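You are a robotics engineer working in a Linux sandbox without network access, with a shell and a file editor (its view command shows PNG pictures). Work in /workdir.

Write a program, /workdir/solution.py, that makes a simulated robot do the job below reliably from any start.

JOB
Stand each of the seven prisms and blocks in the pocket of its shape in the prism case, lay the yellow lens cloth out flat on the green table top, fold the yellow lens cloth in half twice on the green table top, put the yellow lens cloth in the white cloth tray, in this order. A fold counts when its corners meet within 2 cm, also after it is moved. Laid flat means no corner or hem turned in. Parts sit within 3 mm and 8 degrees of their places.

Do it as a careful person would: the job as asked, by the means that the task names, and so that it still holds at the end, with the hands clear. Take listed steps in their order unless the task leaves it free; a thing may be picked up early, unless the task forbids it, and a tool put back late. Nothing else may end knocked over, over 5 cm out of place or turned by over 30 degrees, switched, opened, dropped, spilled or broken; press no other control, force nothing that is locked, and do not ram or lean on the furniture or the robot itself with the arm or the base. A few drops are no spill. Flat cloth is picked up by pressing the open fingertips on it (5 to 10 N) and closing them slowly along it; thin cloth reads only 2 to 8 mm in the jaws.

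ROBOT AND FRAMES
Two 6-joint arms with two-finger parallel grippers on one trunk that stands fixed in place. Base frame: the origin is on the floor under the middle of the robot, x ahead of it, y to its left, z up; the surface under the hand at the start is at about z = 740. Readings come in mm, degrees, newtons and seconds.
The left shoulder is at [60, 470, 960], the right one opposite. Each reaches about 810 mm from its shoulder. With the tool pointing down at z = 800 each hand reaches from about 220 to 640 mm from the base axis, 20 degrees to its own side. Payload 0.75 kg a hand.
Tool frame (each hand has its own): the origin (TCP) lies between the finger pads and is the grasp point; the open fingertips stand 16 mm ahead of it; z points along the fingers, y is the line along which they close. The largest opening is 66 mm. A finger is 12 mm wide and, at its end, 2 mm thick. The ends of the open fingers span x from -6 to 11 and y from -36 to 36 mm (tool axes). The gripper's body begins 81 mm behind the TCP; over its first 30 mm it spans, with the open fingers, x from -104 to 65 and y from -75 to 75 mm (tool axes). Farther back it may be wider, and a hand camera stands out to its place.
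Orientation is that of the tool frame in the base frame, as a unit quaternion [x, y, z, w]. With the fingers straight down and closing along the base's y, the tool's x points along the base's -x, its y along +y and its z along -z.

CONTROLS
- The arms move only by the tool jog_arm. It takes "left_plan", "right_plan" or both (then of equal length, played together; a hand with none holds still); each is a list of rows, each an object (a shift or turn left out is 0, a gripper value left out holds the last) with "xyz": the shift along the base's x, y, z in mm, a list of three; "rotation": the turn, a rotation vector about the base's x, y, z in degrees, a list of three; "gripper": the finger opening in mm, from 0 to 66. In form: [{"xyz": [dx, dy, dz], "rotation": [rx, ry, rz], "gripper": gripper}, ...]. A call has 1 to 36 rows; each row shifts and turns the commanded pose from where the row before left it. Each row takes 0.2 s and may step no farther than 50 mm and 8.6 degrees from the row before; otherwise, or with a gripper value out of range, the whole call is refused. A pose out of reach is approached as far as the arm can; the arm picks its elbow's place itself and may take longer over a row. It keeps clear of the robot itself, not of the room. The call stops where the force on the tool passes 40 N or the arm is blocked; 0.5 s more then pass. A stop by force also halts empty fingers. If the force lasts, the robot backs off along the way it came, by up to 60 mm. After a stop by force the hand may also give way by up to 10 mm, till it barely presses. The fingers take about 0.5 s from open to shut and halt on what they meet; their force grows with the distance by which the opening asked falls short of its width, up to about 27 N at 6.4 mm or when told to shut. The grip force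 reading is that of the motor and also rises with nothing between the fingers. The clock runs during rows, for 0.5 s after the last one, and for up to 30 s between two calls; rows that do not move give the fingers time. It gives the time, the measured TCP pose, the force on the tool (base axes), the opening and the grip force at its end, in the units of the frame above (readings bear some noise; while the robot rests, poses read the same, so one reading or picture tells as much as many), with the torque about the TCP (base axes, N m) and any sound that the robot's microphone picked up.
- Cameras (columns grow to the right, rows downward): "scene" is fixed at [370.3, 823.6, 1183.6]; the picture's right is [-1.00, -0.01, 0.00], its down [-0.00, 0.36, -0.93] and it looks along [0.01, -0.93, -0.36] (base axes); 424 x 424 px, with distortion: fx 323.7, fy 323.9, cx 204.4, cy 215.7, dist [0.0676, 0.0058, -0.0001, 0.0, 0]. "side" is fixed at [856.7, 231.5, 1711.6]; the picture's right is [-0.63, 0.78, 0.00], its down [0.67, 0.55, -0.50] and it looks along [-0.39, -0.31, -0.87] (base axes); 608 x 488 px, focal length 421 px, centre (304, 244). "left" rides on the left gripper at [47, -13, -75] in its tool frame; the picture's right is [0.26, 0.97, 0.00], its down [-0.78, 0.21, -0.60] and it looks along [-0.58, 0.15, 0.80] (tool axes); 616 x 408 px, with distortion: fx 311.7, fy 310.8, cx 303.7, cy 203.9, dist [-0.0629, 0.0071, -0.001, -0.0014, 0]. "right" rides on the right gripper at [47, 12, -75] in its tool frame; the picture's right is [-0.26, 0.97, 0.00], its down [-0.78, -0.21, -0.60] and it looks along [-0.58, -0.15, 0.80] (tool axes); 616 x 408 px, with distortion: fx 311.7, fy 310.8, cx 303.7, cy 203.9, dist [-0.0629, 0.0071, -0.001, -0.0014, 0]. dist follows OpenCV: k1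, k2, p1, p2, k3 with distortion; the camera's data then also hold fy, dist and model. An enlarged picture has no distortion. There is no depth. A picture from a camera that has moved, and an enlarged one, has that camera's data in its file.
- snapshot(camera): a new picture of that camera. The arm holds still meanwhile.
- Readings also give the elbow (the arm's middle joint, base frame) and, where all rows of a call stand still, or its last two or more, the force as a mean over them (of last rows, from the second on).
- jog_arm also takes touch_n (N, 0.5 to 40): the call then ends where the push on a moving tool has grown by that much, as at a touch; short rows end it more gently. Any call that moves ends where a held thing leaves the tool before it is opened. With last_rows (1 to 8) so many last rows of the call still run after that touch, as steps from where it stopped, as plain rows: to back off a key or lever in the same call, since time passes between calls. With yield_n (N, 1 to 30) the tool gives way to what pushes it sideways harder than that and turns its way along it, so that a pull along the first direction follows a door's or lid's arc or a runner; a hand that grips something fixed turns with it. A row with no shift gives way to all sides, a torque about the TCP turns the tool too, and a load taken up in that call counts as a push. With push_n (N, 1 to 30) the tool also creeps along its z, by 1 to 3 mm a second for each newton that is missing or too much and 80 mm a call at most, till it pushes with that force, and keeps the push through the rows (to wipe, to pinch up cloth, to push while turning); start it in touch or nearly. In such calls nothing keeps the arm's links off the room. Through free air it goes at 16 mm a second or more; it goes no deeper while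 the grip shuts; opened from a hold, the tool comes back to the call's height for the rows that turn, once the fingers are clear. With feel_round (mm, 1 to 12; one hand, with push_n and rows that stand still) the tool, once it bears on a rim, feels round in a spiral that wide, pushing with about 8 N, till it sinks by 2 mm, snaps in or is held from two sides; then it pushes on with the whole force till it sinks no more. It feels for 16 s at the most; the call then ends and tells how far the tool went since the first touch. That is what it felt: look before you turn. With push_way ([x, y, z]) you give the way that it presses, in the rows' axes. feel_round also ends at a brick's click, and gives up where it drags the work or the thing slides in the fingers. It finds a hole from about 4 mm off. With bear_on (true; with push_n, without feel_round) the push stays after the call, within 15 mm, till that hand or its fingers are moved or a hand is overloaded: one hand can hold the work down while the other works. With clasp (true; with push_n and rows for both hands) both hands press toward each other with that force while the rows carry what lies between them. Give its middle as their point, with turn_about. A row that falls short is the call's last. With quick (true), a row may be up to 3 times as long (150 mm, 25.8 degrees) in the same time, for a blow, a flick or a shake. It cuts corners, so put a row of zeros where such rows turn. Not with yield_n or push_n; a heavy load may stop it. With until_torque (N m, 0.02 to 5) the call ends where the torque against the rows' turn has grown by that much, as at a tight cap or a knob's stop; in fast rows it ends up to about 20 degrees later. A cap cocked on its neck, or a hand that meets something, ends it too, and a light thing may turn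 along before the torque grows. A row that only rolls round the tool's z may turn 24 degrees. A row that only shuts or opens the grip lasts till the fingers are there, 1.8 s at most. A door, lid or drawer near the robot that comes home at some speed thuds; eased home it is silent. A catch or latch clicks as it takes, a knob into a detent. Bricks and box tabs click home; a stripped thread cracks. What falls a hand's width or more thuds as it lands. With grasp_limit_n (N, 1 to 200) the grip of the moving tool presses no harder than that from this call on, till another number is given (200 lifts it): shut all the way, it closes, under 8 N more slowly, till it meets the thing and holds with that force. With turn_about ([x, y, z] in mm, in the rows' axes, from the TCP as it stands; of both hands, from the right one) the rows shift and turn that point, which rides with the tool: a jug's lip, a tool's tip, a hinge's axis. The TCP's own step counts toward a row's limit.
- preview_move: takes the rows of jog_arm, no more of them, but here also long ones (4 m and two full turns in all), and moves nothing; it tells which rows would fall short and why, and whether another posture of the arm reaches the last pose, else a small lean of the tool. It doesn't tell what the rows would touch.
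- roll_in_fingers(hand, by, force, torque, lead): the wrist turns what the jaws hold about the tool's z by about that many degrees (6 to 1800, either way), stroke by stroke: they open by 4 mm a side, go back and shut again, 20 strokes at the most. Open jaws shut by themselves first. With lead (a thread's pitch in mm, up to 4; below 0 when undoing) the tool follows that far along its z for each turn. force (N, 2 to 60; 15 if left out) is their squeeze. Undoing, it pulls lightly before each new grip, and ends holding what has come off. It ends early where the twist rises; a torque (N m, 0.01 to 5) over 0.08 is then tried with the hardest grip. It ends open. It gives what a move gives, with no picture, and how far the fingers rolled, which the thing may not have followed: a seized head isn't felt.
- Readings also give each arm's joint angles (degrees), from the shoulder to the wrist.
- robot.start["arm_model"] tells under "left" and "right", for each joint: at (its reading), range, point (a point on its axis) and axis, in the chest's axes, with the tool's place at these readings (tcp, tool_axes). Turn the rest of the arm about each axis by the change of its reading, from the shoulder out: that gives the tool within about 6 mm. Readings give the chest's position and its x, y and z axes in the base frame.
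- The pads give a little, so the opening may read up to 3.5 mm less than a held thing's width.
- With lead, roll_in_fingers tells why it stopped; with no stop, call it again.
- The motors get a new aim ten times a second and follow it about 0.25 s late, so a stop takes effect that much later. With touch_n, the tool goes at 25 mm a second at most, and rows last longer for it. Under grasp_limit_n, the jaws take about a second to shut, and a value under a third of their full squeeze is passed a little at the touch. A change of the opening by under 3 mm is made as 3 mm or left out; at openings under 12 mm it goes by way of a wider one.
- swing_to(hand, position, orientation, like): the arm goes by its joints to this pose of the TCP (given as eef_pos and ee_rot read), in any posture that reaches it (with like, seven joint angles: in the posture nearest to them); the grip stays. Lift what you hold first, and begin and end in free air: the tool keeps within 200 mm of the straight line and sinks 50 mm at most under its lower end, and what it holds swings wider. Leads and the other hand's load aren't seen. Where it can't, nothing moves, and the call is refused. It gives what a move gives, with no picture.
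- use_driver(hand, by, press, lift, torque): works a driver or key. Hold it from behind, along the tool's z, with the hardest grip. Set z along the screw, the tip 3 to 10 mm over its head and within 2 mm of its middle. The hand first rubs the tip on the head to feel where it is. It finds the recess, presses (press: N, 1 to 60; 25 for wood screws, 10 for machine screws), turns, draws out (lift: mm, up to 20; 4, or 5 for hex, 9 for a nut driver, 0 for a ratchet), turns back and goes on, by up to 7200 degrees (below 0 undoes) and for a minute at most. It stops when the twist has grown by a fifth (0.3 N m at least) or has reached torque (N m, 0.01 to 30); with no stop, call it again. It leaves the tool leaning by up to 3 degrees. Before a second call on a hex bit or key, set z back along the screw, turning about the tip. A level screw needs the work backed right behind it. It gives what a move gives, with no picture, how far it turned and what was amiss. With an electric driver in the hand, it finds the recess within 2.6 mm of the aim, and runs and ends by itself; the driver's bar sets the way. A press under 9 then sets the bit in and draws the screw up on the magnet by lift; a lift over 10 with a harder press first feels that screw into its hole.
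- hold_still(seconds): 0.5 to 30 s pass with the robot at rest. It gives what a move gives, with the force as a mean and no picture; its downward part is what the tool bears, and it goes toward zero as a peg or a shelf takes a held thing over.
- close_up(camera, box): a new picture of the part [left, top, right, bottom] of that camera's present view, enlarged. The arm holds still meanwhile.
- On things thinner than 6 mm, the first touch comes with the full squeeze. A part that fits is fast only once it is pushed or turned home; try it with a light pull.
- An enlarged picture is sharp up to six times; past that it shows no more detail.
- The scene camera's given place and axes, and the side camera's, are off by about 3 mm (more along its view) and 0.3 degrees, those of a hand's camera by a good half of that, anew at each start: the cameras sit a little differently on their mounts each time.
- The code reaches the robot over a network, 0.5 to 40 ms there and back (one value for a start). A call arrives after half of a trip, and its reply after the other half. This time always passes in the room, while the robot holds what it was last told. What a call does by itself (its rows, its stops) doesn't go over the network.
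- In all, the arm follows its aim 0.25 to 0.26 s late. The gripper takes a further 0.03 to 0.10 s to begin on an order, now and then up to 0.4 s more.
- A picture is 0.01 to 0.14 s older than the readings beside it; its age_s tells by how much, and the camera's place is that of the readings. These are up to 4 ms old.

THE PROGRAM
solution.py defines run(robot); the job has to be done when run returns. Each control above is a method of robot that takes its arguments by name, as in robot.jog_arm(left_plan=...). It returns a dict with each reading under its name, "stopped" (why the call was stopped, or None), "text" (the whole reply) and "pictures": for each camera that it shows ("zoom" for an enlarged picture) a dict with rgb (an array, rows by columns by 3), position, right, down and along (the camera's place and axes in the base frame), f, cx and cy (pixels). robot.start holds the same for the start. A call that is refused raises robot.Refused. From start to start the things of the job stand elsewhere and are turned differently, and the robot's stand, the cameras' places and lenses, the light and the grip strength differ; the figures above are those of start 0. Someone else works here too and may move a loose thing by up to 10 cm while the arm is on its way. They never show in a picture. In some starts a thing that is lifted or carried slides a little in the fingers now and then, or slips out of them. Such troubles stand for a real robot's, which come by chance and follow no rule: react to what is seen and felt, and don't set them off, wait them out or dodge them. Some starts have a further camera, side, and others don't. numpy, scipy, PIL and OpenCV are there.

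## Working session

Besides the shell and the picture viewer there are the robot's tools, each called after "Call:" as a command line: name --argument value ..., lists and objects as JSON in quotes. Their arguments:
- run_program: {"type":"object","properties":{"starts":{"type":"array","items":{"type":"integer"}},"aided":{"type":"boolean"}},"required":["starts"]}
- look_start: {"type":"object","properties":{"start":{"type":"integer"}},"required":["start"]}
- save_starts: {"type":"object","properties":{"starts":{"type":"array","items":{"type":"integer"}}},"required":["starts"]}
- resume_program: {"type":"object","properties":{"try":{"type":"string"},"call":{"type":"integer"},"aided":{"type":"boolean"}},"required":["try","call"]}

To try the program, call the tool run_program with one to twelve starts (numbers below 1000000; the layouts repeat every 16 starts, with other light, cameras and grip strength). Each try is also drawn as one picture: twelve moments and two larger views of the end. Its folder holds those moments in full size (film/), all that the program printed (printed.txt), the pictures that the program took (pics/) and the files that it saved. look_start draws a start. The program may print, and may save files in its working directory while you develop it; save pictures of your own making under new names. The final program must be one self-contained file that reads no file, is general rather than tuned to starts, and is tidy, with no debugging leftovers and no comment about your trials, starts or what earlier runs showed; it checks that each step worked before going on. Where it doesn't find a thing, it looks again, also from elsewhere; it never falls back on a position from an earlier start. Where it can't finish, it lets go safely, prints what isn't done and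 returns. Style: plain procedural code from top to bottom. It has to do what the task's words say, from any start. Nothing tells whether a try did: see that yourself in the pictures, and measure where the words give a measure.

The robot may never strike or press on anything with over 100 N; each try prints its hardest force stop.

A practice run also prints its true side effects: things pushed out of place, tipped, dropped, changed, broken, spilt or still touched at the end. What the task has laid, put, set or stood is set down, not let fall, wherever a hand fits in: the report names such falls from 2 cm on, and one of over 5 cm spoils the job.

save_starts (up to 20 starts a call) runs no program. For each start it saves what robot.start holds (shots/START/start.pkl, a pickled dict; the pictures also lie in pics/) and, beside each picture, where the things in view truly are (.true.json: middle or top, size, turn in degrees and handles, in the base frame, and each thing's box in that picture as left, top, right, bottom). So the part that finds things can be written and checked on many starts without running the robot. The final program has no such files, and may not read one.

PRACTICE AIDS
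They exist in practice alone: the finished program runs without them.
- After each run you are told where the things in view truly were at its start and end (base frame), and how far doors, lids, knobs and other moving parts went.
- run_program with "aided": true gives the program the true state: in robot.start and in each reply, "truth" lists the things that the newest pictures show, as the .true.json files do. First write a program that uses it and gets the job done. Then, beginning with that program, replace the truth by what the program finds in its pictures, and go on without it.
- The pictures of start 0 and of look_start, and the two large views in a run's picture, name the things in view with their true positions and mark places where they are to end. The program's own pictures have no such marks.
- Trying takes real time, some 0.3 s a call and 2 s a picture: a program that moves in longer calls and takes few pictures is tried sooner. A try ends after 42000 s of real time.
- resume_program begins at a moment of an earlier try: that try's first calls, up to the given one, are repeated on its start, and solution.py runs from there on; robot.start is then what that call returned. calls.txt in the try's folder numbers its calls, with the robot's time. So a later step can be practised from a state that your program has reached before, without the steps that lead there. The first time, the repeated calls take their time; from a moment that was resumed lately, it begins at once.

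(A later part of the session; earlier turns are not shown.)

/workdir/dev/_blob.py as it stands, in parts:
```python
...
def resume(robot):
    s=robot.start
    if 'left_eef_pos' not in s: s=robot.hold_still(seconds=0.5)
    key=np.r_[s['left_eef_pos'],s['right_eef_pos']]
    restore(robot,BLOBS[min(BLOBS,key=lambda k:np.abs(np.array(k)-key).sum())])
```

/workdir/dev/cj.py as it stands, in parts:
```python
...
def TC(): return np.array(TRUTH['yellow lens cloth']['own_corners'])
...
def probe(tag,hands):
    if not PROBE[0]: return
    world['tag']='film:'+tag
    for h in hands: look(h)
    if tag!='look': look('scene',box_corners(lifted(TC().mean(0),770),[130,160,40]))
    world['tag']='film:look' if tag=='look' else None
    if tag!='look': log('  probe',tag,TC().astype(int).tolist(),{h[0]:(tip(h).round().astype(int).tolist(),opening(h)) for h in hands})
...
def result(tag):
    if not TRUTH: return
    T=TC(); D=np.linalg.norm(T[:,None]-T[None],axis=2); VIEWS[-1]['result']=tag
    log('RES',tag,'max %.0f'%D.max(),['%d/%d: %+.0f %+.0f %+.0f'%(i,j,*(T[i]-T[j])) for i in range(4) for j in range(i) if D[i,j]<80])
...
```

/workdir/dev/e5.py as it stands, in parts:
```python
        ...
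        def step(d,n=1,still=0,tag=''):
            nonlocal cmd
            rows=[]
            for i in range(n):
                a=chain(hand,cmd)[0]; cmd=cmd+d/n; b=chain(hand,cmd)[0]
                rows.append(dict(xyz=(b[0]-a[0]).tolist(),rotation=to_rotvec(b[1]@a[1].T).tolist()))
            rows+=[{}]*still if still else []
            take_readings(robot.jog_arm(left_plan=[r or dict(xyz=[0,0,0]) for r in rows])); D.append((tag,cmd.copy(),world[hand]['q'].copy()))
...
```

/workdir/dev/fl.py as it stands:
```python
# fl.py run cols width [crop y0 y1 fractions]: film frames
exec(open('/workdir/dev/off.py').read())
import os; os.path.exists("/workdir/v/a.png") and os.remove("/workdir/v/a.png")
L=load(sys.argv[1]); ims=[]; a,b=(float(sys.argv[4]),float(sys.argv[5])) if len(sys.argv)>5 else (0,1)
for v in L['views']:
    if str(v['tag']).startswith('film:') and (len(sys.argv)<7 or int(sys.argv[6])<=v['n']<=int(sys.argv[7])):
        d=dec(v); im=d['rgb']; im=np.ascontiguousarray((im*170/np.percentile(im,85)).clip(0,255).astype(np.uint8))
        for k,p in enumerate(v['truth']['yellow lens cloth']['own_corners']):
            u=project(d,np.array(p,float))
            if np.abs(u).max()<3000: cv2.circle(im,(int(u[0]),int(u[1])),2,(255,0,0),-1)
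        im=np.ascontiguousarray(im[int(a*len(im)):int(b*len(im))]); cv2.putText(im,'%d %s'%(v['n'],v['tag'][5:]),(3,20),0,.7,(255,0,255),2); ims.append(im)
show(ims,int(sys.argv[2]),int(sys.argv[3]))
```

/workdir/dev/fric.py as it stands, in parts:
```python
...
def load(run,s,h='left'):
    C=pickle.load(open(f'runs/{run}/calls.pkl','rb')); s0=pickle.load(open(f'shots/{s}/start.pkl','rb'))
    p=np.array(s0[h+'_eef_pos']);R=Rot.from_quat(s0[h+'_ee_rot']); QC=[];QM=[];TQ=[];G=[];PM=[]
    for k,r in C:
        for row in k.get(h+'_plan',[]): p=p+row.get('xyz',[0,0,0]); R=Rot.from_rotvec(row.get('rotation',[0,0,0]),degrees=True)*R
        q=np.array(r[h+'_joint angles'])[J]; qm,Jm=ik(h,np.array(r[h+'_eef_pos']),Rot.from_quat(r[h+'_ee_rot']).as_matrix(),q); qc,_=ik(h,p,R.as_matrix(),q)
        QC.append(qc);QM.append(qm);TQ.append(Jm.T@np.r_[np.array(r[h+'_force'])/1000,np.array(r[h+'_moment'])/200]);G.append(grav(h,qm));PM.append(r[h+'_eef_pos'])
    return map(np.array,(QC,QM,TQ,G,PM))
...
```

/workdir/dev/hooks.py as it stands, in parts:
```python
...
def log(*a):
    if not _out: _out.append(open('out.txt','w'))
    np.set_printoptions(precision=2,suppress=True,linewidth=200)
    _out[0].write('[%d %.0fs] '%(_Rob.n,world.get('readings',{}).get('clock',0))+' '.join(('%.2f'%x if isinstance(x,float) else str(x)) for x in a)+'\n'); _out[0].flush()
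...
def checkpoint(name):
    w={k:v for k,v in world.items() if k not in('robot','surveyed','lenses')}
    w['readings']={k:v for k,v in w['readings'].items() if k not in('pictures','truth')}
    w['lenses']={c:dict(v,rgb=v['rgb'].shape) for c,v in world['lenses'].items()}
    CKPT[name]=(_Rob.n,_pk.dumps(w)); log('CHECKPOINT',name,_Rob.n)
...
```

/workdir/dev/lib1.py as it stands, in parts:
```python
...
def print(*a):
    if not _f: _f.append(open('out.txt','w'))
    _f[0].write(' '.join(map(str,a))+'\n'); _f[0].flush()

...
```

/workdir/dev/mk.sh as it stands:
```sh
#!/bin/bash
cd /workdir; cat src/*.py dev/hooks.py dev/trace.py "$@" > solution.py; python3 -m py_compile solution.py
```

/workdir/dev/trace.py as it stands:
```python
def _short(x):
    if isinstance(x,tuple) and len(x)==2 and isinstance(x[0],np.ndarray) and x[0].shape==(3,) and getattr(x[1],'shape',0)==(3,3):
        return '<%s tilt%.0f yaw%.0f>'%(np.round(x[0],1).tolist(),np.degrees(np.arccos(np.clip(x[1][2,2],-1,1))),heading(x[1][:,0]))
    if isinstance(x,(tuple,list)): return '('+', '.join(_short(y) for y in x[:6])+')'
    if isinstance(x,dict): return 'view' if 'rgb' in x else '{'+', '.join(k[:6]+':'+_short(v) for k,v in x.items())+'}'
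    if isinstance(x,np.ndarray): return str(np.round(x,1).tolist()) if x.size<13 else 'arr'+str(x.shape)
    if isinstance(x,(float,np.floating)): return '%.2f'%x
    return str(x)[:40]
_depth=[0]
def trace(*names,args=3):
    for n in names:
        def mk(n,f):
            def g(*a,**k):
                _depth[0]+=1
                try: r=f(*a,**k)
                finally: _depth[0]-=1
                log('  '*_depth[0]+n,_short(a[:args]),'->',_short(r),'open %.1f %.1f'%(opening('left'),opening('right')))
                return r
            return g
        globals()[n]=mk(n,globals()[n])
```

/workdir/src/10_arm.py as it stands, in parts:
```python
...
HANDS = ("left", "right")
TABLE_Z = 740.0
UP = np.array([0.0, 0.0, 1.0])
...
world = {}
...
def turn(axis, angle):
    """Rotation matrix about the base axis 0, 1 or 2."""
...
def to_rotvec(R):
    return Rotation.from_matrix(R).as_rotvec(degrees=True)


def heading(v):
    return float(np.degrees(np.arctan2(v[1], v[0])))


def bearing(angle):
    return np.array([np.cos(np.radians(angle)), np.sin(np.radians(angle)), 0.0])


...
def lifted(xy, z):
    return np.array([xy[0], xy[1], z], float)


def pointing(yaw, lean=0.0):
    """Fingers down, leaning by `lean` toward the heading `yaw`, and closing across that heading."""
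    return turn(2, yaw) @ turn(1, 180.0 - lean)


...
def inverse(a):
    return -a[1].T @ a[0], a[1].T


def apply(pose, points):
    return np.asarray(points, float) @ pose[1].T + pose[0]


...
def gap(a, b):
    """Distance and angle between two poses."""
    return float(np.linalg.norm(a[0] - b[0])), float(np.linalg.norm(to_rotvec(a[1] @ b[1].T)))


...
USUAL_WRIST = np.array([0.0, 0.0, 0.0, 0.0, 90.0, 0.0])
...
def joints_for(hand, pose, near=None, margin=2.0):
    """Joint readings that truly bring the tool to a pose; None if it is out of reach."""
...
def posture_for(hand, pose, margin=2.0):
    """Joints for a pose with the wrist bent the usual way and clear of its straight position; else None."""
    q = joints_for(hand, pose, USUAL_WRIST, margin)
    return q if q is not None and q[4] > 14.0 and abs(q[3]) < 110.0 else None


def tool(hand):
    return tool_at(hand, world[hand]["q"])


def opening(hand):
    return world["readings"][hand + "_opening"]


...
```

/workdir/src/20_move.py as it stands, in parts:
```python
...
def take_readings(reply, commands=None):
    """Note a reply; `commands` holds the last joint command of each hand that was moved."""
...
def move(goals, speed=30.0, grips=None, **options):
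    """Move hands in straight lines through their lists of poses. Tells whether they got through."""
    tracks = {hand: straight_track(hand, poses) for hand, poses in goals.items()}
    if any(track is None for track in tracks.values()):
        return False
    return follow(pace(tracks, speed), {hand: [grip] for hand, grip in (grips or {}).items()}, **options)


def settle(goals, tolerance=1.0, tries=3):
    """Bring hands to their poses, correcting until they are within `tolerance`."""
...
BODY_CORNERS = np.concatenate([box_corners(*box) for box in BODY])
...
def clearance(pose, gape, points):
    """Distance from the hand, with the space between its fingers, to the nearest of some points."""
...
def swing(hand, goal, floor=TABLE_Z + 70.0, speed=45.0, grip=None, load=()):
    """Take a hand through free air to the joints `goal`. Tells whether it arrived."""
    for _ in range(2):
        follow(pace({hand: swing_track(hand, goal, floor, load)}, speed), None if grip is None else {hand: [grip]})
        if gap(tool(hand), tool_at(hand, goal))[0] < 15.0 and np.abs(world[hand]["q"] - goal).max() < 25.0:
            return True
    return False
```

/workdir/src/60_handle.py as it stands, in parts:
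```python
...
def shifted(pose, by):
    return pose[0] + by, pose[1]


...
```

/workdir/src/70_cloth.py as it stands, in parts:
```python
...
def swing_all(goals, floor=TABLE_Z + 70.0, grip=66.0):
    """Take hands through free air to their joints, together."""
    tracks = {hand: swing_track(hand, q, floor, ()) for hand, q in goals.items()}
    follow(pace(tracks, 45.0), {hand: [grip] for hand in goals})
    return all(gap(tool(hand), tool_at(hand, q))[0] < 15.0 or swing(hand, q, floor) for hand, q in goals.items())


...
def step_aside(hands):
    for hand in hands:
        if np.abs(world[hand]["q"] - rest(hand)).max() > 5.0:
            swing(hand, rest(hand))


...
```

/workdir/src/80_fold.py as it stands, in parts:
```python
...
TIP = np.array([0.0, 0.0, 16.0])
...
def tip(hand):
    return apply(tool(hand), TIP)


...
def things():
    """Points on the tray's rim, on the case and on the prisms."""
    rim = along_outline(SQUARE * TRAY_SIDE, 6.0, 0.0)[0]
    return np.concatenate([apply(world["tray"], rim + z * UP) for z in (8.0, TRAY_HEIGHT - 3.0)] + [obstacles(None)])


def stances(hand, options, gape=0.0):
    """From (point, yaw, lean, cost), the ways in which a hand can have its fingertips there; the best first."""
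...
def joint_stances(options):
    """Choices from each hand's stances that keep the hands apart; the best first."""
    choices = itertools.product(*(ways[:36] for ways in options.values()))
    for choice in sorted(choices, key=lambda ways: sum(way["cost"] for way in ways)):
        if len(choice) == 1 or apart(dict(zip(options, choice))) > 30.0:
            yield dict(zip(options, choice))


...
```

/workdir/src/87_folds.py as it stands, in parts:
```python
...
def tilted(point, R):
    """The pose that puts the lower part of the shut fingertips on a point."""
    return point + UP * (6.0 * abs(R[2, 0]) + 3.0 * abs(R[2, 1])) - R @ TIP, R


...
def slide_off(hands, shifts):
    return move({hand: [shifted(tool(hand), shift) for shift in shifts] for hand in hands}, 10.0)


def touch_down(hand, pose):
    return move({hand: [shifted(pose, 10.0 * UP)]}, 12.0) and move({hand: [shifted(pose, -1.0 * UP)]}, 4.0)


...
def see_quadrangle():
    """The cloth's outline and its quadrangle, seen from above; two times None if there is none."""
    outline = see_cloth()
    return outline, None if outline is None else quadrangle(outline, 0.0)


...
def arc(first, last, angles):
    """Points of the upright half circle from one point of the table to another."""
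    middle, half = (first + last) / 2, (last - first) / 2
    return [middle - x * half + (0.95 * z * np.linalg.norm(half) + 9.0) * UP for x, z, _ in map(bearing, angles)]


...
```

```bash
cd /workdir && grep -h -a -E "SHORT|itself|own body" runs/*/out.txt runs/*/printed.txt | sed -E 's/^\[[^]]*\]//' | cut -c1-220 | sort | uniq -c | sort -rn | head -12; python3 - <<'E'
import json
d=json.load(open('/workdir/shots/0/pics/000_side.true.json'))
print({k:v for k,v in d.items() if k!='things'})
for t in d['things']:
    if 'cloth' in t['name'] or 'table' in t['name'] or 'pad' in t['name']: print(t)
print([t['name'] for t in d['things']])
for n in range(16):
    d=json.load(open(f'/workdir/shots/{n}/pics/000_scene.true.json'))
    print(n,[(t.get('centre') or t.get('top'),t.get('size'),t.get('turn')) for t in d['things'] if 'table' in t['name']])
E
```

```text
      3  SHORT left hand would fall short row 31 (row 31: joint 6 at its end (1 is at the shoulder); short by 12.0 mm and 1.0 degrees; no clear posture reaches the last pose from here; it does
      2  SHORT left hand would fall short row 19, 20, 21, 22, 23, 24, 25, 26, 27, 28, 29, 30, 31 (row 19: the arm would meet the robot's body; short by 7.0 mm and 0.0 degrees; no clear posture
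      2  SHORT left hand would fall short row 17, 18, 19, 20, 21, 22, 23, 24, 25, 26, 27, 28, 29, 30, 31 (row 17: the arm would meet the robot's body; short by 11.0 mm and 0.0 degrees; no clea
      2  SHORT left hand would fall short row 17, 18, 19, 20, 21, 22, 23, 24, 25, 26, 27, 28, 29, 30, 31 (row 17: the arm would meet the robot's body; short by 10.0 mm and 0.0 degrees; no clea
      2  SHORT left hand would fall short row 16, 17, 18, 19, 20, 21, 22, 23, 24, 25, 26, 27, 28, 29, 30, 31 (row 16: the arm would meet the robot's body; short by 8.0 mm and 0.0 degrees; no c
      2  SHORT left hand would fall short row 16, 17, 18, 19, 20, 21, 22, 23, 24, 25, 26, 27, 28, 29, 30, 31 (row 16: the arm would meet the robot's body; short by 7.0 mm and 0.0 degrees; no c
      2  SHORT left hand would fall short row 15, 16, 17, 18, 19, 20, 21, 22, 23, 24, 25, 26, 27, 28, 29, 30, 31 (row 15: the arm would meet the robot's body; short by 4.0 mm and 0.0 degrees; 
      2  SHORT left hand would fall short row 15, 16, 17, 18, 19, 20, 21, 22, 23, 24, 25, 26, 27, 28, 29, 30, 31 (row 15: the arm would meet the robot's body; short by 13.0 mm and 0.0 degrees;
      2  SHORT left hand would fall short row 14, 15, 16, 17, 18, 19, 20, 21, 22, 23, 24, 25, 26, 27, 28, 29, 30, 31 (row 14: the arm would meet the robot's body; short by 5.0 mm and 0.0 degre
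      1  SHORT right hand would fall short row 20, 21, 22, 23, 24, 25, 26, 27, 28, 29, 30, 31 (row 20: the arm would meet the robot's body; short by 5.0 mm and 0.0 degrees; no clear posture rea
      1  SHORT right hand would fall short row 19, 20, 21, 22, 23, 24, 25, 26, 27, 28, 29, 30, 31 (row 19: the arm would meet the robot's body; short by 7.0 mm and 0.0 degrees; no clear posture
      1  SHORT right hand would fall short row 17, 18, 19, 20, 21, 22, 23, 24, 25, 26, 27, 28, 29, 30, 31 (row 17: the arm would meet the robot's body; short by 11.0 mm and 0.0 degrees; no clea
{'time_s': 0.0}
{'name': 'yellow lens cloth', 'centre': [595.0, -417.0, 765.0], 'corners': [[601.0, -554.0, 741.0], [651.0, -344.0, 792.0], [612.0, -315.0, 752.0], [536.0, -534.0, 741.0]], 'top_z': 808.0, 'own_corners': [[605.0, -319.0, 741.0], [604.0, -424.0, 740.0], [601.0, -554.0, 741.0], [546.0, -415.0, 761.0]], 'lies_open': 0.2, 'box': [145, 187, 202, 253]}
{'name': 'green table top', 'top': [635.0, 150.0, 740.0], 'size': [2150.0, 810.0], 'yaw': -90.0}
{'name': 'white cloth tray inside', 'top': [376.0, -453.0, 743.0], 'size': [200.0, 200.0], 'yaw': -86.0}
{'name': 'black pad', 'centre': [335.0, 200.0, 743.0], 'size': [250.0, 125.0, 6.0], 'yaw': -90.0, 'tilt': 0, 'foot_top_z': [740.0, 746.0], 'box': [370, 244, 483, 338]}
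{'name': 'white cloth tray', 'centre': [376.0, -453.0, 752.0], 'size': [210.0, 210.0, 25.0], 'yaw': -86.0, 'tilt': 0, 'foot_top_z': [740.0, 765.0], 'box': [175, 128, 275, 208]}
['prism case', 'triangular prism', 'half round block', 'right angle prism', 'oblong block', 'round rod lens', 'splitter cube', 'trapezoid prism', 'yellow lens cloth', 'green table top', 'white cloth tray inside', 'black pad', 'white cloth tray']
0 [([635.0, 150.0, 740.0], [2150.0, 810.0], None)]
1 [([635.0, 350.0, 740.0], [2150.0, 810.0], None)]
2 [([635.0, 150.0, 740.0], [2150.0, 810.0], None)]
3 [([635.0, 350.0, 740.0], [2150.0, 810.0], None)]
4 [([635.0, 150.0, 740.0], [2150.0, 810.0], None)]
5 [([635.0, 350.0, 740.0], [2150.0, 810.0], None)]
6 [([635.0, 350.0, 740.0], [2150.0, 810.0], None)]
7 [([635.0, 350.0, 740.0], [2150.0, 810.0], None)]
8 [([635.0, 350.0, 740.0], [2150.0, 810.0], None)]
9 [([635.0, 350.0, 740.0], [2150.0, 810.0], None)]
10 [([635.0, 350.0, 740.0], [2150.0, 810.0], None)]
11 [([635.0, 350.0, 740.0], [2150.0, 810.0], None)]
12 [([635.0, 350.0, 740.0], [2150.0, 810.0], None)]
13 [([635.0, 350.0, 740.0], [2150.0, 810.0], None)]
14 [([585.0, 200.0, 740.0], [2150.0, 810.0], None)]
15 [([635.0, 150.0, 740.0], [2150.0, 810.0], None)]
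```

View /workdir/runs/085_start68/film.png

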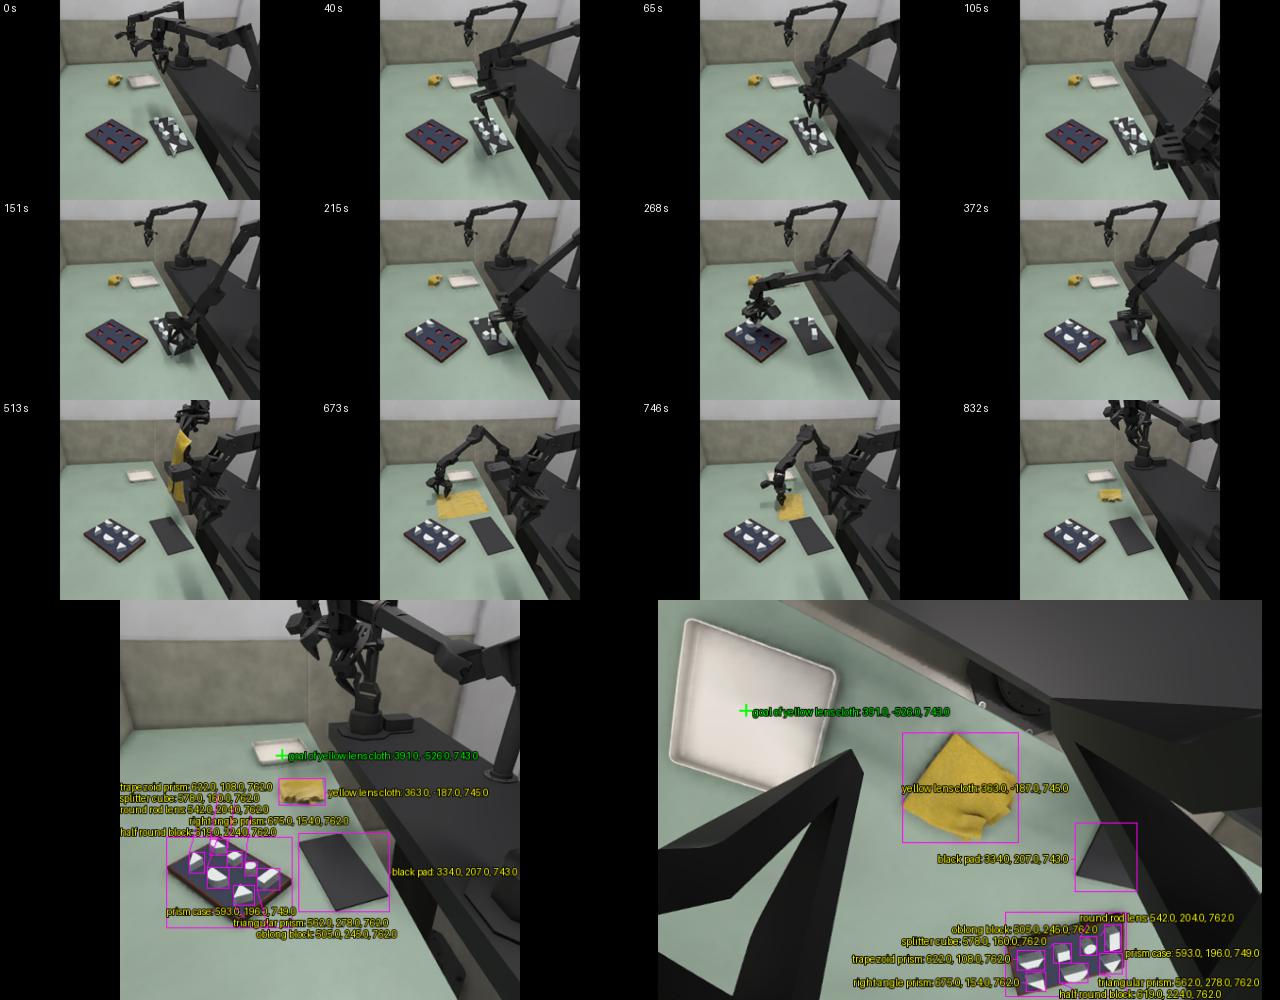

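```bash
cd /workdir && cat dev/e69.py dev/blobs.py; head -c 300 dev/_blob.py; echo; tail -c 300 dev/_blob.py; cp -r src src_v2
cat > dev/n1.py <<'E'
ACROSS={'left':-1.,'right':1.}
def side_pose(hand,point,ahead,pitch,roll=0.,gape=0.):
    R=turn(2,ahead)@turn(0,ACROSS[hand]*(90.-pitch))@pointing(0.)@turn(2,ACROSS[hand]*roll)
    return point-R@(TIP-[0.,(gape/2+2.5)*ACROSS[hand]*np.cos(np.radians(roll)),0.]),R
def low_tip(hand):
    pose=tool(hand); return apply(pose,TIP-[0.,(opening(hand)/2+2.5)*np.sign(pose[1][2,1]),0.])
def rub(rows,force,**options):
    plans={hand+'_plan':[{},{}]+own+[{}] for hand,own in rows.items()}
    take_readings(world['robot'].jog_arm(push_n=force,push_way=[0,0,-1],**plans,**options))
def ruck(points,ahead,wide=64.,narrow=40.,force=5.):
    """points: middle of the span"""
    chosen=next(joint_stances({h:stances(h,[(p,ahead+ACROSS[h]*90.,lean,.2*abs(lean)) for lean in (0,15,30,40)],wide) for h,p in points.items()}),None)
    if chosen is None: return False
    swing_all({h:posture_for(h,shifted(w['pose'],45*UP)) for h,w in chosen.items()},TABLE_Z+45.,wide)
    settle({h:shifted(w['pose'],10*UP) for h,w in chosen.items()},1.5,2)
    move({h:[shifted(w['pose'],0*UP)] for h,w in chosen.items()},4.)
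    n=7
    rub({h:[{'gripper':float(g),'xyz':((wide-narrow)/2/n*bearing(ahead)).tolist()} for g in np.linspace(wide,narrow,n+1)[1:]] for h in chosen},force)
    probe('rucked',list(points))
    mid={h:lifted(tip(h),TABLE_Z) for h in chosen}
    slide_off(list(points),[45*UP])
    return mid
def glide(goals,ahead,pitch):
    for _ in range(3):
        poses={h:side_pose(h,lifted(p,low_tip(h)[2]),ahead,pitch,0.,opening(h)) for h,p in goals.items()}
        n=min(int(max(max(np.linalg.norm((p-low_tip(h))[:2]),gap(poses[h],tool(h))[1]) for h,p in goals.items())/3.),33)
        if n>1:
            rub({h:[{'xyz':((pose[0]-tool(h)[0])/n).tolist(),'rotation':(to_rotvec(pose[1]@tool(h)[1].T)/n).tolist()}]*n for h,pose in poses.items()},2.)
def move_upper_fingers(hands,gape):
    n=int(max(abs(gape-opening(h)) for h in hands)/6.)+1; plans={}
    for h in hands:
        y=tool(h)[1][:,1]; step=y*np.sign(y[2])*(gape-opening(h))/2/n
        plans[h+'_plan']=[{'xyz':step.tolist(),'gripper':float(g)} for g in np.linspace(opening(h),gape,n+1)[1:]]+[{},{}]
    take_readings(world['robot'].jog_arm(**plans))
def slip_in(mouths,ahead,depth=22.):
    hands=list(mouths); way={h:bearing(ahead+ACROSS[h]*90.) for h in hands}
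    def poses(z): return {h:side_pose(h,mouths[h]-14*way[h]+z*UP,ahead,33.,0.,66.) for h in hands}
    swing_all({h:joints_for(h,p,USUAL_WRIST) for h,p in poses(50.).items()},TABLE_Z+45.)
    settle(poses(10.),1.5,2); move({h:[p] for h,p in poses(0.).items()},4.)
    probe('before',hands)
    glide({h:mouths[h]+depth*way[h] for h in hands},ahead,33.)
    probe('in',hands)
    glide({h:mouths[h]+depth*way[h] for h in hands},ahead,47.)
    move_upper_fingers(hands,0.)
    probe('shut',hands)
    return all(map(has_cloth,hands))
def clear_pose(hand,point,ahead,roll):
    pts=things()
    for pitch in range(15,75,3):
        pose=side_pose(hand,point,ahead,pitch,roll)
        if apply(pose,BODY_CORNERS)[:,2].min()>TABLE_Z+18. and clearance(pose,20.,pts)>10. and joints_for(hand,pose) is not None: break
    return pose
def page_turn(first,goal,aheads,angles):
    return {h:[clear_pose(h,p,np.interp(a,(0,180),aheads),a) for p,a in zip(arc(first[h],goal[h],angles),angles)] for h in first}
E
cat > /tmp/f1.py <<'E'
exec(open('/workdir/dev/off.py').read()); exec(open('/workdir/dev/n1.py').read())
L=load('085_start68')
for yl,yr,x0 in ((10,-240,330),(-50,-150,330),(10,-240,240)):
  first=dict(left=np.array([x0,yl,740.]),right=np.array([x0,yr,740.])); goal={h:p+[210,0,0] for h,p in first.items()}
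  P=page_turn(first,goal,(0,0),(0,20,45,70,90,110,135,160,180))
  for h in HANDS:
    q=joints_for(h,side_pose(h,first[h],0,33,0,66),USUAL_WRIST); print(h,q)
    for p in P[h]:
        q=joints_for(h,p,q); print('   ',apply(p,TIP).round(),round(np.degrees(np.arcsin(-p[1][2,2]))),None if q is None else q.round())
E
python3 /tmp/f1.py
```

```text
def main(robot):
    resume(robot); make_room(); cloth_job()
# blobs.py ckpt run... : several checkpoints, told apart by clock and pose
import sys,pickle,zlib,base64
B={}
for r in sys.argv[2:]:
    c=pickle.load(open(f'/workdir/runs/{r}/log.pkl','rb'))['ckpt'][sys.argv[1]]; w=pickle.loads(c[1])['readings']
    B[tuple(map(float,list(w['left_eef_pos'])+list(w['right_eef_pos'])))]=base64.b64encode(zlib.compress(pickle.dumps(c))).decode(); print(r,'call',c[0])
open('/workdir/dev/_blob.py','w').write('BLOBS=%r\n'%B+'''
def resume(robot):
    s=robot.start
    if 'left_eef_pos' not in s: s=robot.hold_still(seconds=0.5)
    key=np.r_[s['left_eef_pos'],s['right_eef_pos']]
    restore(robot,BLOBS[min(BLOBS,key=lambda k:np.abs(np.array(k)-key).sum())])
''')
BLOBS={(287.7, 136.5, 1138.5, 280.2, -183.3, 1140.7): 'eJzFXHlcTN/7b4/2tFHJJKnQaNGm5ZwkRYrIkkrrtK/TtFsSoiSlIltCpOxtQjk3CqGFUqi0r9pURIXfNFNo8Zn88/vel1f3et/389znee77nHvOmTsTzBQnt52OshkErJIkHwYzxQmPIbtjpSNmezs5OJKc3B28Yy1ipUcRJkdrd7vYCCZXgj0pNoLeKzZC0N3HzTMAb2nrQSTg3XxcSU7WRKJ1QGwEhyWRYOvh7k0i+tiSYmNiI
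g3xqvfeIu/3nXlVTH0PswXWpPYerkca8/kCz+aP/6Smj48PntzB4P8PVMOw6A=='}

def resume(robot):
    s=robot.start
    if 'left_eef_pos' not in s: s=robot.hold_still(seconds=0.5)
    key=np.r_[s['left_eef_pos'],s['right_eef_pos']]
    restore(robot,BLOBS[min(BLOBS,key=lambda k:np.abs(np.array(k)-key).sum())])
left [ 48.27  42.16 106.65 112.68  36.97 -57.72]
    [330.   8. 751.] 45 [ 49.  40. 105.  93.  27. -39.]
    [337.   9. 785.] 30 [ 45.  40. 110. 113.  41. -40.]
    [362.  10. 821.] 18 [ 41.  41. 108. 116.  54. -19.]
    [400.  10. 843.] 15 [ 37.  42. 102. 111.  56.  12.]
    [435.  10. 849.] 15 [ 34.  45.  94. 106.  56.  38.]
    [470.  10. 843.] 15 [ 32.  50.  85. 101.  56.  64.]
    [508.  10. 821.] 18 [30. 56. 73. 93. 55. 97.]
    [533.   9. 785.] 36 [ 32.  60.  59.  65.  48. 148.]
    [540.   8. 751.] 51 [  35.   67.   44.   40.   52. -169.]
right [ 13.48  32.74 134.32  96.54  53.34 -75.63]
    [ 330. -238.  751.] 45 [ 16.  29. 135.  91.  41. -68.]
    [ 337. -239.  785.] 30 [  8.  32. 134.  92.  57. -55.]
    [ 362. -240.  821.] 21 [  5.  32. 130.  89.  67. -26.]
    [ 400. -240.  843.] 18 [  3.  33. 122.  87.  70.   6.]
    [ 435. -240.  849.] 15 [  3.  37. 113.  86.  74.  30.]
    [ 470. -240.  843.] 21 [  3.  38. 105.  81.  69.  59.]
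    [ 508. -240.  821.] 21 [ 3. 46. 94. 80. 70. 87.]
    [ 533. -239.  785.] 30 [  5.  50.  86.  72.  64. 119.]
    [ 540. -238.  751.] 45 [  9.  50.  83.  59.  54. 150.]
left [ 53.43  47.21  94.33 108.74  31.49 -47.76]
    [330. -52. 751.] 45 [ 54.  46.  92.  82.  24. -23.]
    [337. -51. 785.] 30 [ 51.  45.  99. 112.  36. -33.]
    [362. -50. 821.] 18 [ 47.  46.  98. 118.  48. -14.]
    [400. -50. 843.] 15 [ 43.  47.  91. 113.  50.  17.]
    [435. -50. 849.] 15 [ 40.  50.  83. 106.  50.  44.]
    [470. -50. 843.] 15 [ 38.  55.  74. 101.  51.  70.]
    [508. -50. 821.] 18 [ 36.  62.  60.  91.  50. 105.]
    [533. -52. 784.] 72 None
    [540. -52. 750.] 72 None
right [ 29.69  34.71 127.04 108.85  48.15 -70.1 ]
    [ 330. -148.  751.] 45 [ 31.  32. 127. 100.  36. -60.]
    [ 337. -149.  785.] 30 [ 25.  33. 128. 105.  52. -50.]
    [ 362. -150.  821.] 18 [ 20.  35. 125. 105.  65. -26.]
    [ 400. -150.  843.] 15 [ 17.  36. 118. 101.  67.   6.]
    [ 435. -150.  849.] 15 [ 16.  38. 110.  97.  67.  32.]
    [ 470. -150.  843.] 15 [ 15.  43. 101.  94.  68.  57.]
    [ 508. -150.  821.] 18 [14. 49. 90. 89. 66. 88.]
    [ 533. -149.  785.] 30 [ 15.  52.  81.  77.  58. 124.]
    [ 540. -148.  751.] 45 [ 19.  53.  76.  60.  50. 159.]
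left [ 59.32  37.39 119.58 -45.13 -39.32 106.62]
    [240.   8. 750.] 72 [ 66.  36. 100.  14.  28.  51.]
    [247.   8. 784.] 63 [ 63.  30. 106.  31.  22.  53.]
    [272.  10. 821.] 18 [ 51.  36. 123. 133.  56. -32.]
    [310.  10. 843.] 15 [ 46.  36. 119. 126.  57.  -1.]
    [345.  10. 849.] 15 [ 42.  37. 113. 119.  56.  24.]
    [380.  10. 843.] 15 [ 39.  41. 106. 114.  56.  49.]
    [418.  10. 821.] 18 [ 36.  46.  97. 107.  54.  80.]
    [443.   9. 785.] 30 [ 36.  49.  88.  91.  44. 120.]
    [450.   8. 751.] 45 [ 39.  52.  80.  65.  36. 165.]
right [ 20.08  30.7  151.29 112.96  56.47 -93.32]
    [ 240. -238.  750.] 72 [ 42.  15. 143.  58.  14. -12.]
    [ 247. -238.  784.] 66 [ 37.   8. 145.  61.  21.   2.]
    [ 272. -240.  821.] 18 [  6.  31. 147.  97.  70. -44.]
    [ 310. -240.  843.] 18 [  5.  26. 141.  92.  70.  -8.]
    [ 345. -240.  849.] 15 [  4.  29. 134.  91.  73.  17.]
    [ 380. -240.  843.] 18 [  4.  31. 126.  88.  70.  43.]
    [ 418. -240.  821.] 21 [  4.  36. 117.  85.  68.  73.]
    [ 443. -239.  785.] 30 [  6.  40. 111.  80.  60. 103.]
    [ 450. -238.  751.] 45 [ 11.  39. 108.  70.  46. 135.]
```

```bash
cd /workdir && cat >> dev/n1.py <<'E'
def frames_of(quad):
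    """per hand: frame at the near corner, x along its side hem"""
    return {'left':(lifted(quad[1],TABLE_Z),turn(2,heading(quad[0]-quad[1]))),'right':(lifted(quad[2],TABLE_Z),turn(2,heading(quad[3]-quad[2])))}
def take_corners(quad,back=40.):
    F=frames_of(quad); ahead=heading(quad[0]+quad[3]-quad[1]-quad[2])
    mid=ruck({h:apply(F[h],[back,ACROSS[h]*12.,0.]) for h in HANDS},ahead)
    log('mid',mid and {h:apply(inverse(F[h]),mid[h]) for h in HANDS})
    if not mid: return None
    ok=slip_in({h:apply(F[h],[apply(inverse(F[h]),mid[h])[0],0.,0.]) for h in HANDS},ahead)
    bite={h:np.array([back,apply(inverse(F[h]),tip(h))[1],0.]) for h in HANDS}
    log('bite',ok,bite,[opening(h) for h in HANDS])
    return bite if ok else None
def let_go(hands,ahead):
    move_upper_fingers(hands,16.); probe('opened',hands)
    move({h:[shifted(tool(h),-d*bearing(ahead+ACROSS[h]*90.)+z*UP) for d,z in ((12,0),(30,4),(40,50))] for h in hands},8.)
    probe('released',hands)
def turn_page(quad,bite,far_x=490.):
    ahead=heading(quad[0]+quad[3]-quad[1]-quad[2]); out=bearing(ahead)
    T=TC(); ids={h:np.linalg.norm(T[:,:2]-quad[k],axis=1)<40 for h,k in zip(HANDS,(0,3))}
    pull=-max(quad[[0,3],0].max()-far_x,0.)*out
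    F=frames_of(quad); first={h:apply(F[h],bite[h])+pull for h in HANDS}
    def goals():
        T=TC(); c={h:lifted(T[ids[h]].mean(0),TABLE_Z) for h in HANDS}; a=heading(c['left']-c['right'])-90.
        return {h:c[h]+turn(2,a)@(bite[h]*[-1,1,0]) for h in HANDS},a
    if not move({h:[clear_pose(h,p,ahead,r) for p,r in ((first[h]-pull+30*UP,10.),(first[h]+42*UP,20.))] for h in HANDS},12.): return False
    probe('drawn',HANDS)
    for angles in ((45,70,90),(110,135),(150,165,180)):
        goal,a=goals(); P=page_turn(first,goal,(ahead,a),angles); log('goal',goal,a)
        if not move(P,14.): return False
        if angles[-1]==180: settle({h:P[h][-1] for h in HANDS},1.5,2)
        probe('turn%d'%angles[-1],HANDS)
    let_go(HANDS,a); world['cloth']=(goal['left']+goal['right'])/2-30*out
    return True
E
cat > dev/e71.py <<'E'
def main(robot):
    resume(robot); o,q=see_quadrangle(); log(q.round().tolist())
    bite=take_corners(q)
    if not bite: return
    checkpoint('held')
    log('turned',turn_page(q,bite)); o,q=see_quadrangle(); result('fold1'); checkpoint('strip')
E
python3 dev/blobs.py flat 085_start68; dev/mk.sh dev/_blob.py dev/cj.py dev/n1.py dev/e71.py
```

```text
085_start68 call 468
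```

Call:
resume_program --try "085_start68" --call 468 --aided true

```text
start 68: the program ran to its end; ended at 737 s after 57 calls; force stops 0; side effects: optics tray was pushed out of place; picture: runs/086_start68/film.png
truly, at the start (base frame, mm): prism case middle [584.0, 200.0, 749.0], turned -50.0 degrees; triangular prism middle [313.0, 132.0, 761.0], turned -165.0 degrees; half round block middle [294.0, 276.0, 761.0], turned -88.0 degrees; right angle prism middle [357.0, 328.0, 761.0], turned -38.0 degrees; oblong block middle [303.0, 211.0, 761.0], turned -8.0 degrees; round rod lens middle [381.0, 122.0, 761.0], turned -80.0 degrees; splitter cube middle [359.0, 240.0, 761.0], turned -60.0 degrees; trapezoid prism middle [370.0, 178.0, 761.0], turned -92.0 degrees; yellow lens cloth middle [596.0, -466.0, 757.0], its own corners [[605.0, -364.0, 743.0], [602.0, -464.0, 741.0], [629.0, -601.0, 741.0], [539.0, -517.0, 753.0]], 22% lying open; green table top top [635.0, 150.0, 740.0], turned -90.0 degrees; white cloth tray inside top [385.0, -420.0, 743.0], turned -83.0 degrees; white cloth tray middle [385.0, -420.0, 752.0], turned -83.0 degrees; black pad middle [334.0, 207.0, 743.0], turned -80.0 degrees
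truly, at the end (base frame, mm): prism case middle [593.0, 196.0, 749.0], turned -50.0 degrees; triangular prism middle [562.0, 278.0, 762.0], turned -170.0 degrees; half round block middle [619.0, 224.0, 762.0], turned -50.0 degrees; right angle prism middle [675.0, 154.0, 762.0], turned -50.0 degrees; oblong block middle [505.0, 245.0, 762.0], turned 130.0 degrees; round rod lens middle [542.0, 204.0, 762.0], turned -51.0 degrees; splitter cube middle [578.0, 160.0, 762.0], turned 130.0 degrees; trapezoid prism middle [622.0, 108.0, 762.0], turned -51.0 degrees; yellow lens cloth middle [410.0, -119.0, 743.0], its own corners [[488.0, -259.0, 743.0], [475.0, 21.0, 750.0], [467.0, 26.0, 741.0], [466.0, -256.0, 750.0]], 50% lying open; green table top top [635.0, 150.0, 740.0], turned -90.0 degrees; white cloth tray inside top [391.0, -526.0, 743.0], turned -84.0 degrees; black pad middle [334.0, 207.0, 743.0], turned -80.0 degrees
```

```bash
cd /workdir && cat > dev/l3.sh <<'E'
cd /workdir; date; r=$(ls -d runs/$1* | head -1); grep -vE "inspect|verdict|cpu${2:+|$2}" $r/out.txt | sed -E "s/^\[([0-9]+) [0-9]+s\]/\1/; s/, 74[01]\]/]/g; s/array//g; s/np.float64//g; s/'//g; s/([0-9]\.[0-9])[0-9]+/\1/g; s/, /,/g; s/ +/ /g; s/\],\[/|/g" | cut -c1-170
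E
chmod +x dev/l3.sh; dev/l3.sh 086; python3 dev/fl.py 086_start68 6 320
```

```text
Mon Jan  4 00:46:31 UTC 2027
471 SEE area 0.8 [276. 276. 274. 272.] 9.5 ([[302,-259,742|284,18,743|570,45|579,-231,752]],0.9,754.0)
471 [[560.0,51.0|286.0,24.0|297.0,-260.0|581.0,-235.0]]
479 probe rucked [[327,-257|306,13|565,47|575,-235,752]] {l: ([339,9,744],39.8),r: ([347,-243],39.8)}
480 mid {left: ([ 51.6,-20.6, 0. ]),right: ([50.6,12. , 0. ])}
487 probe before [[304,-261|289,20|566,47|575,-235,752]] {l: ([339,23,771],65.8),r: ([348,-251,769],65.8)}
491 probe in [[305,-261|294,23|566,47|575,-235,752]] {l: ([343,-10,772],65.8),r: ([346,-217,769],65.5)}
496 probe shut [[305,-262,747|293,22,748|566,47|575,-235,752]] {l: ([337,2,748],1.8),r: ([348,-229,744],1.6)}
496 bite True {left: ([ 40. ,-27.0, 0. ]),right: ([40. ,25.7, 0. ])} [1.8,1.6]
496 CHECKPOINT held 496
500 probe drawn [[194,-262,785|194,-6,798|470,25|464,-255,752]] {l: ([238,-6,780],1.8),r: ([239,-239,782],1.6)}
500 goal {left: ([429.4, -1.2 ,740. ]),right: ([ 424.5,-228.4, 740. ])} -1.2
504 probe turn90 [[298,-253,852|307,10,851|468,24|463,-255,752]] {l: ([333,-5,841],1.8),r: ([332,-234,834],1.6)}
504 goal {left: ([427.5, -2.3,740. ]),right: ([ 423.4,-228.5, 740. ])} -1.0
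508 probe turn135 [[375,-251,839|386,7,839|468,24|463,-255,752]] {l: ([399,-4,816],1.8),r: ([394,-231,810],1.6)}
508 goal {left: ([427.5, -2.3,740. ]),right: ([ 423.4,-228.5, 740. ])} -1.0
514 probe turn180 [[482,-258,743|473,15,759|466,27|465,-255,751]] {l: ([427,-3,751],1.8),r: ([423,-227,751],1.6)}
518 probe opened [[484,-259,744|475,15,760|467,26|464,-254,752]] {l: ([430,-8,757],16.4),r: ([422,-223,755],16.1)}
522 probe released [[488,-259,743|475,21,750|467,26|466,-256,750]] {l: ([429,33,805],16.4),r: ([423,-261,805],16.1)}
522 turned True
525 SEE area 0.4 [128. 291. 140. 283.] 11.7 ([[488,-259,743|475,21,750|467,26|466,-256,750]],0.5,757.0)
525 RES fold1 max 286 [2/1: -8 +5 -9,3/0: -22 +3 +7]
525 CHECKPOINT strip 525
```

View /workdir/v/a.png

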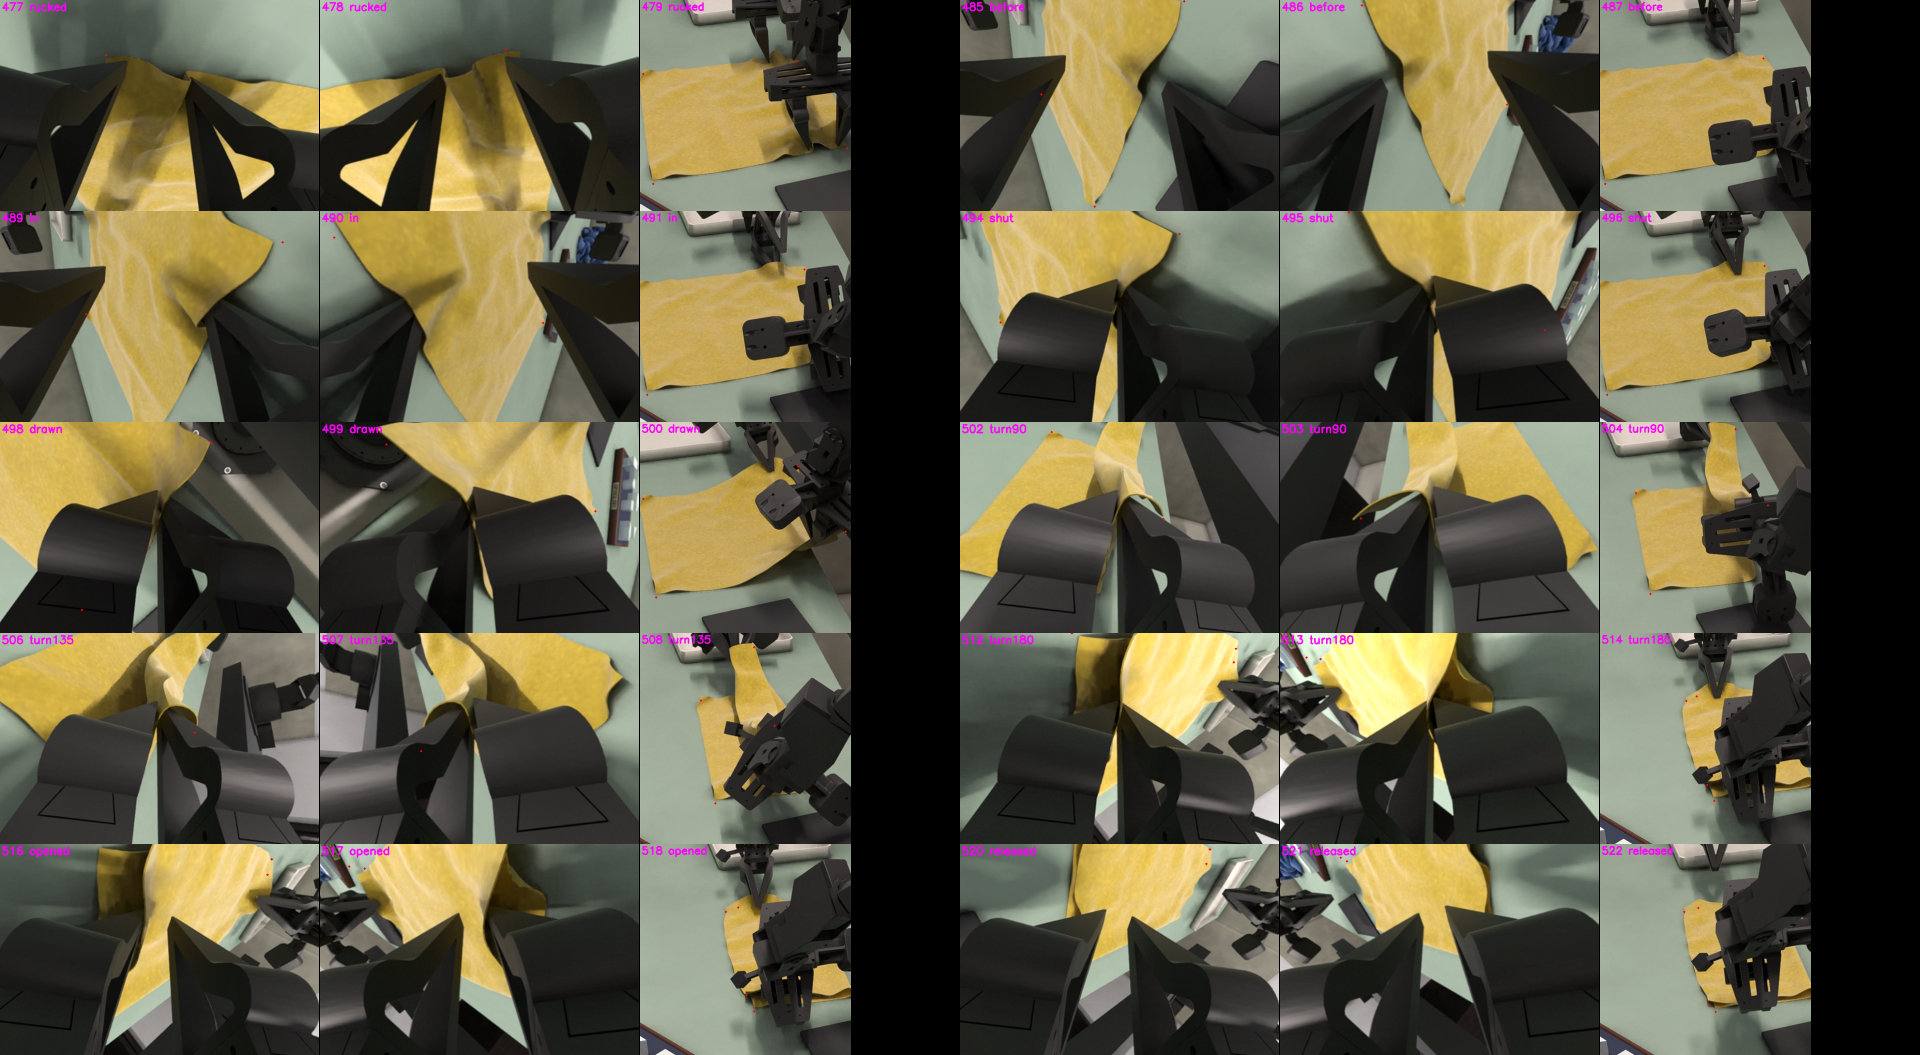

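```bash
cd /workdir && python3 - <<'E'
s=open('dev/n1.py').read()
s=s.replace("ok=slip_in({h:apply(F[h],[apply(inverse(F[h]),mid[h])[0],0.,0.]) for h in HANDS},ahead)","ok=slip_in({h:apply(F[h],[back+3.,0.,0.]) for h in HANDS},ahead)")
s=s.replace("narrow=40.","narrow=36.")
s+='''
def drag(point,travel,twist,yaw):
    hand='right'; point=lifted(point,TABLE_Z+2.)
    pose=tilted(point,pointing(yaw)); step_aside(['left']); swing(hand,posture_for(hand,shifted(pose,45*UP)),TABLE_Z+45.,grip=64.); touch_down(hand,pose)
    n=int(max(np.linalg.norm(travel)/10,abs(twist)/4))+1
    rub({hand:[{'xyz':(travel/n).tolist(),'rotation':[0,0,twist/n]}]*n},3.)
    probe('dragged',HANDS); slide_off([hand],[40*UP]); world['cloth']=point+travel
'''
open('dev/n1.py','w').write(s)
E
cat > dev/e72.py <<'E'
def main(robot):
    resume(robot); o,q=see_quadrangle(); log(q.round().tolist())
    mid=q.mean(0); a=heading(q[0]+q[1]-q[2]-q[3])
    drag(mid,lifted([420,-100]-mid,0.),180.-a,a-90.)
    o,q=see_quadrangle(); log(q.round().tolist()); result('turned'); checkpoint('turned')
    bite=take_corners(q)
    if not bite: return
    checkpoint('held')
    log('turned',turn_page(q,bite,480.)); o,q=see_quadrangle(); result('fold2'); checkpoint('packet')
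E
python3 dev/blobs.py strip 086_start68; dev/mk.sh dev/_blob.py dev/cj.py dev/n1.py dev/e72.py
```

```text
086_start68 call 525
```

Call:
resume_program --try "086_start68" --call 525 --aided true

```text
start 68: the program ran to its end; ended at 772 s after 24 calls; force stops 0; side effects: optics tray was pushed out of place; picture: runs/087_start68/film.png
truly, at the start (base frame, mm): prism case middle [584.0, 200.0, 749.0], turned -50.0 degrees; triangular prism middle [313.0, 132.0, 761.0], turned -165.0 degrees; half round block middle [294.0, 276.0, 761.0], turned -88.0 degrees; right angle prism middle [357.0, 328.0, 761.0], turned -38.0 degrees; oblong block middle [303.0, 211.0, 761.0], turned -8.0 degrees; round rod lens middle [381.0, 122.0, 761.0], turned -80.0 degrees; splitter cube middle [359.0, 240.0, 761.0], turned -60.0 degrees; trapezoid prism middle [370.0, 178.0, 761.0], turned -92.0 degrees; yellow lens cloth middle [596.0, -466.0, 757.0], its own corners [[605.0, -364.0, 743.0], [602.0, -464.0, 741.0], [629.0, -601.0, 741.0], [539.0, -517.0, 753.0]], 22% lying open; green table top top [635.0, 150.0, 740.0], turned -90.0 degrees; white cloth tray inside top [385.0, -420.0, 743.0], turned -83.0 degrees; white cloth tray middle [385.0, -420.0, 752.0], turned -83.0 degrees; black pad middle [334.0, 207.0, 743.0], turned -80.0 degrees
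truly, at the end (base frame, mm): prism case middle [593.0, 196.0, 749.0], turned -50.0 degrees; triangular prism middle [562.0, 278.0, 762.0], turned -170.0 degrees; half round block middle [619.0, 224.0, 762.0], turned -50.0 degrees; right angle prism middle [675.0, 154.0, 762.0], turned -50.0 degrees; oblong block middle [505.0, 245.0, 762.0], turned 130.0 degrees; round rod lens middle [542.0, 204.0, 762.0], turned -51.0 degrees; splitter cube middle [578.0, 160.0, 762.0], turned 130.0 degrees; trapezoid prism middle [622.0, 108.0, 762.0], turned -51.0 degrees; yellow lens cloth middle [453.0, -71.0, 745.0], its own corners [[597.0, -96.0, 743.0], [431.0, 68.0, 749.0], [419.0, 68.0, 741.0], [580.0, -114.0, 747.0]], 46% lying open; green table top top [635.0, 150.0, 740.0], turned -90.0 degrees; white cloth tray inside top [391.0, -526.0, 743.0], turned -84.0 degrees; black pad middle [334.0, 207.0, 743.0], turned -80.0 degrees; white cloth tray middle [391.0, -526.0, 752.0], turned -84.0 degrees
    delta = np.subtract(stop, start, dtype=type(dt))
TypeError: unsupported operand type(s) for -: 'NoneType' and 'float'
```

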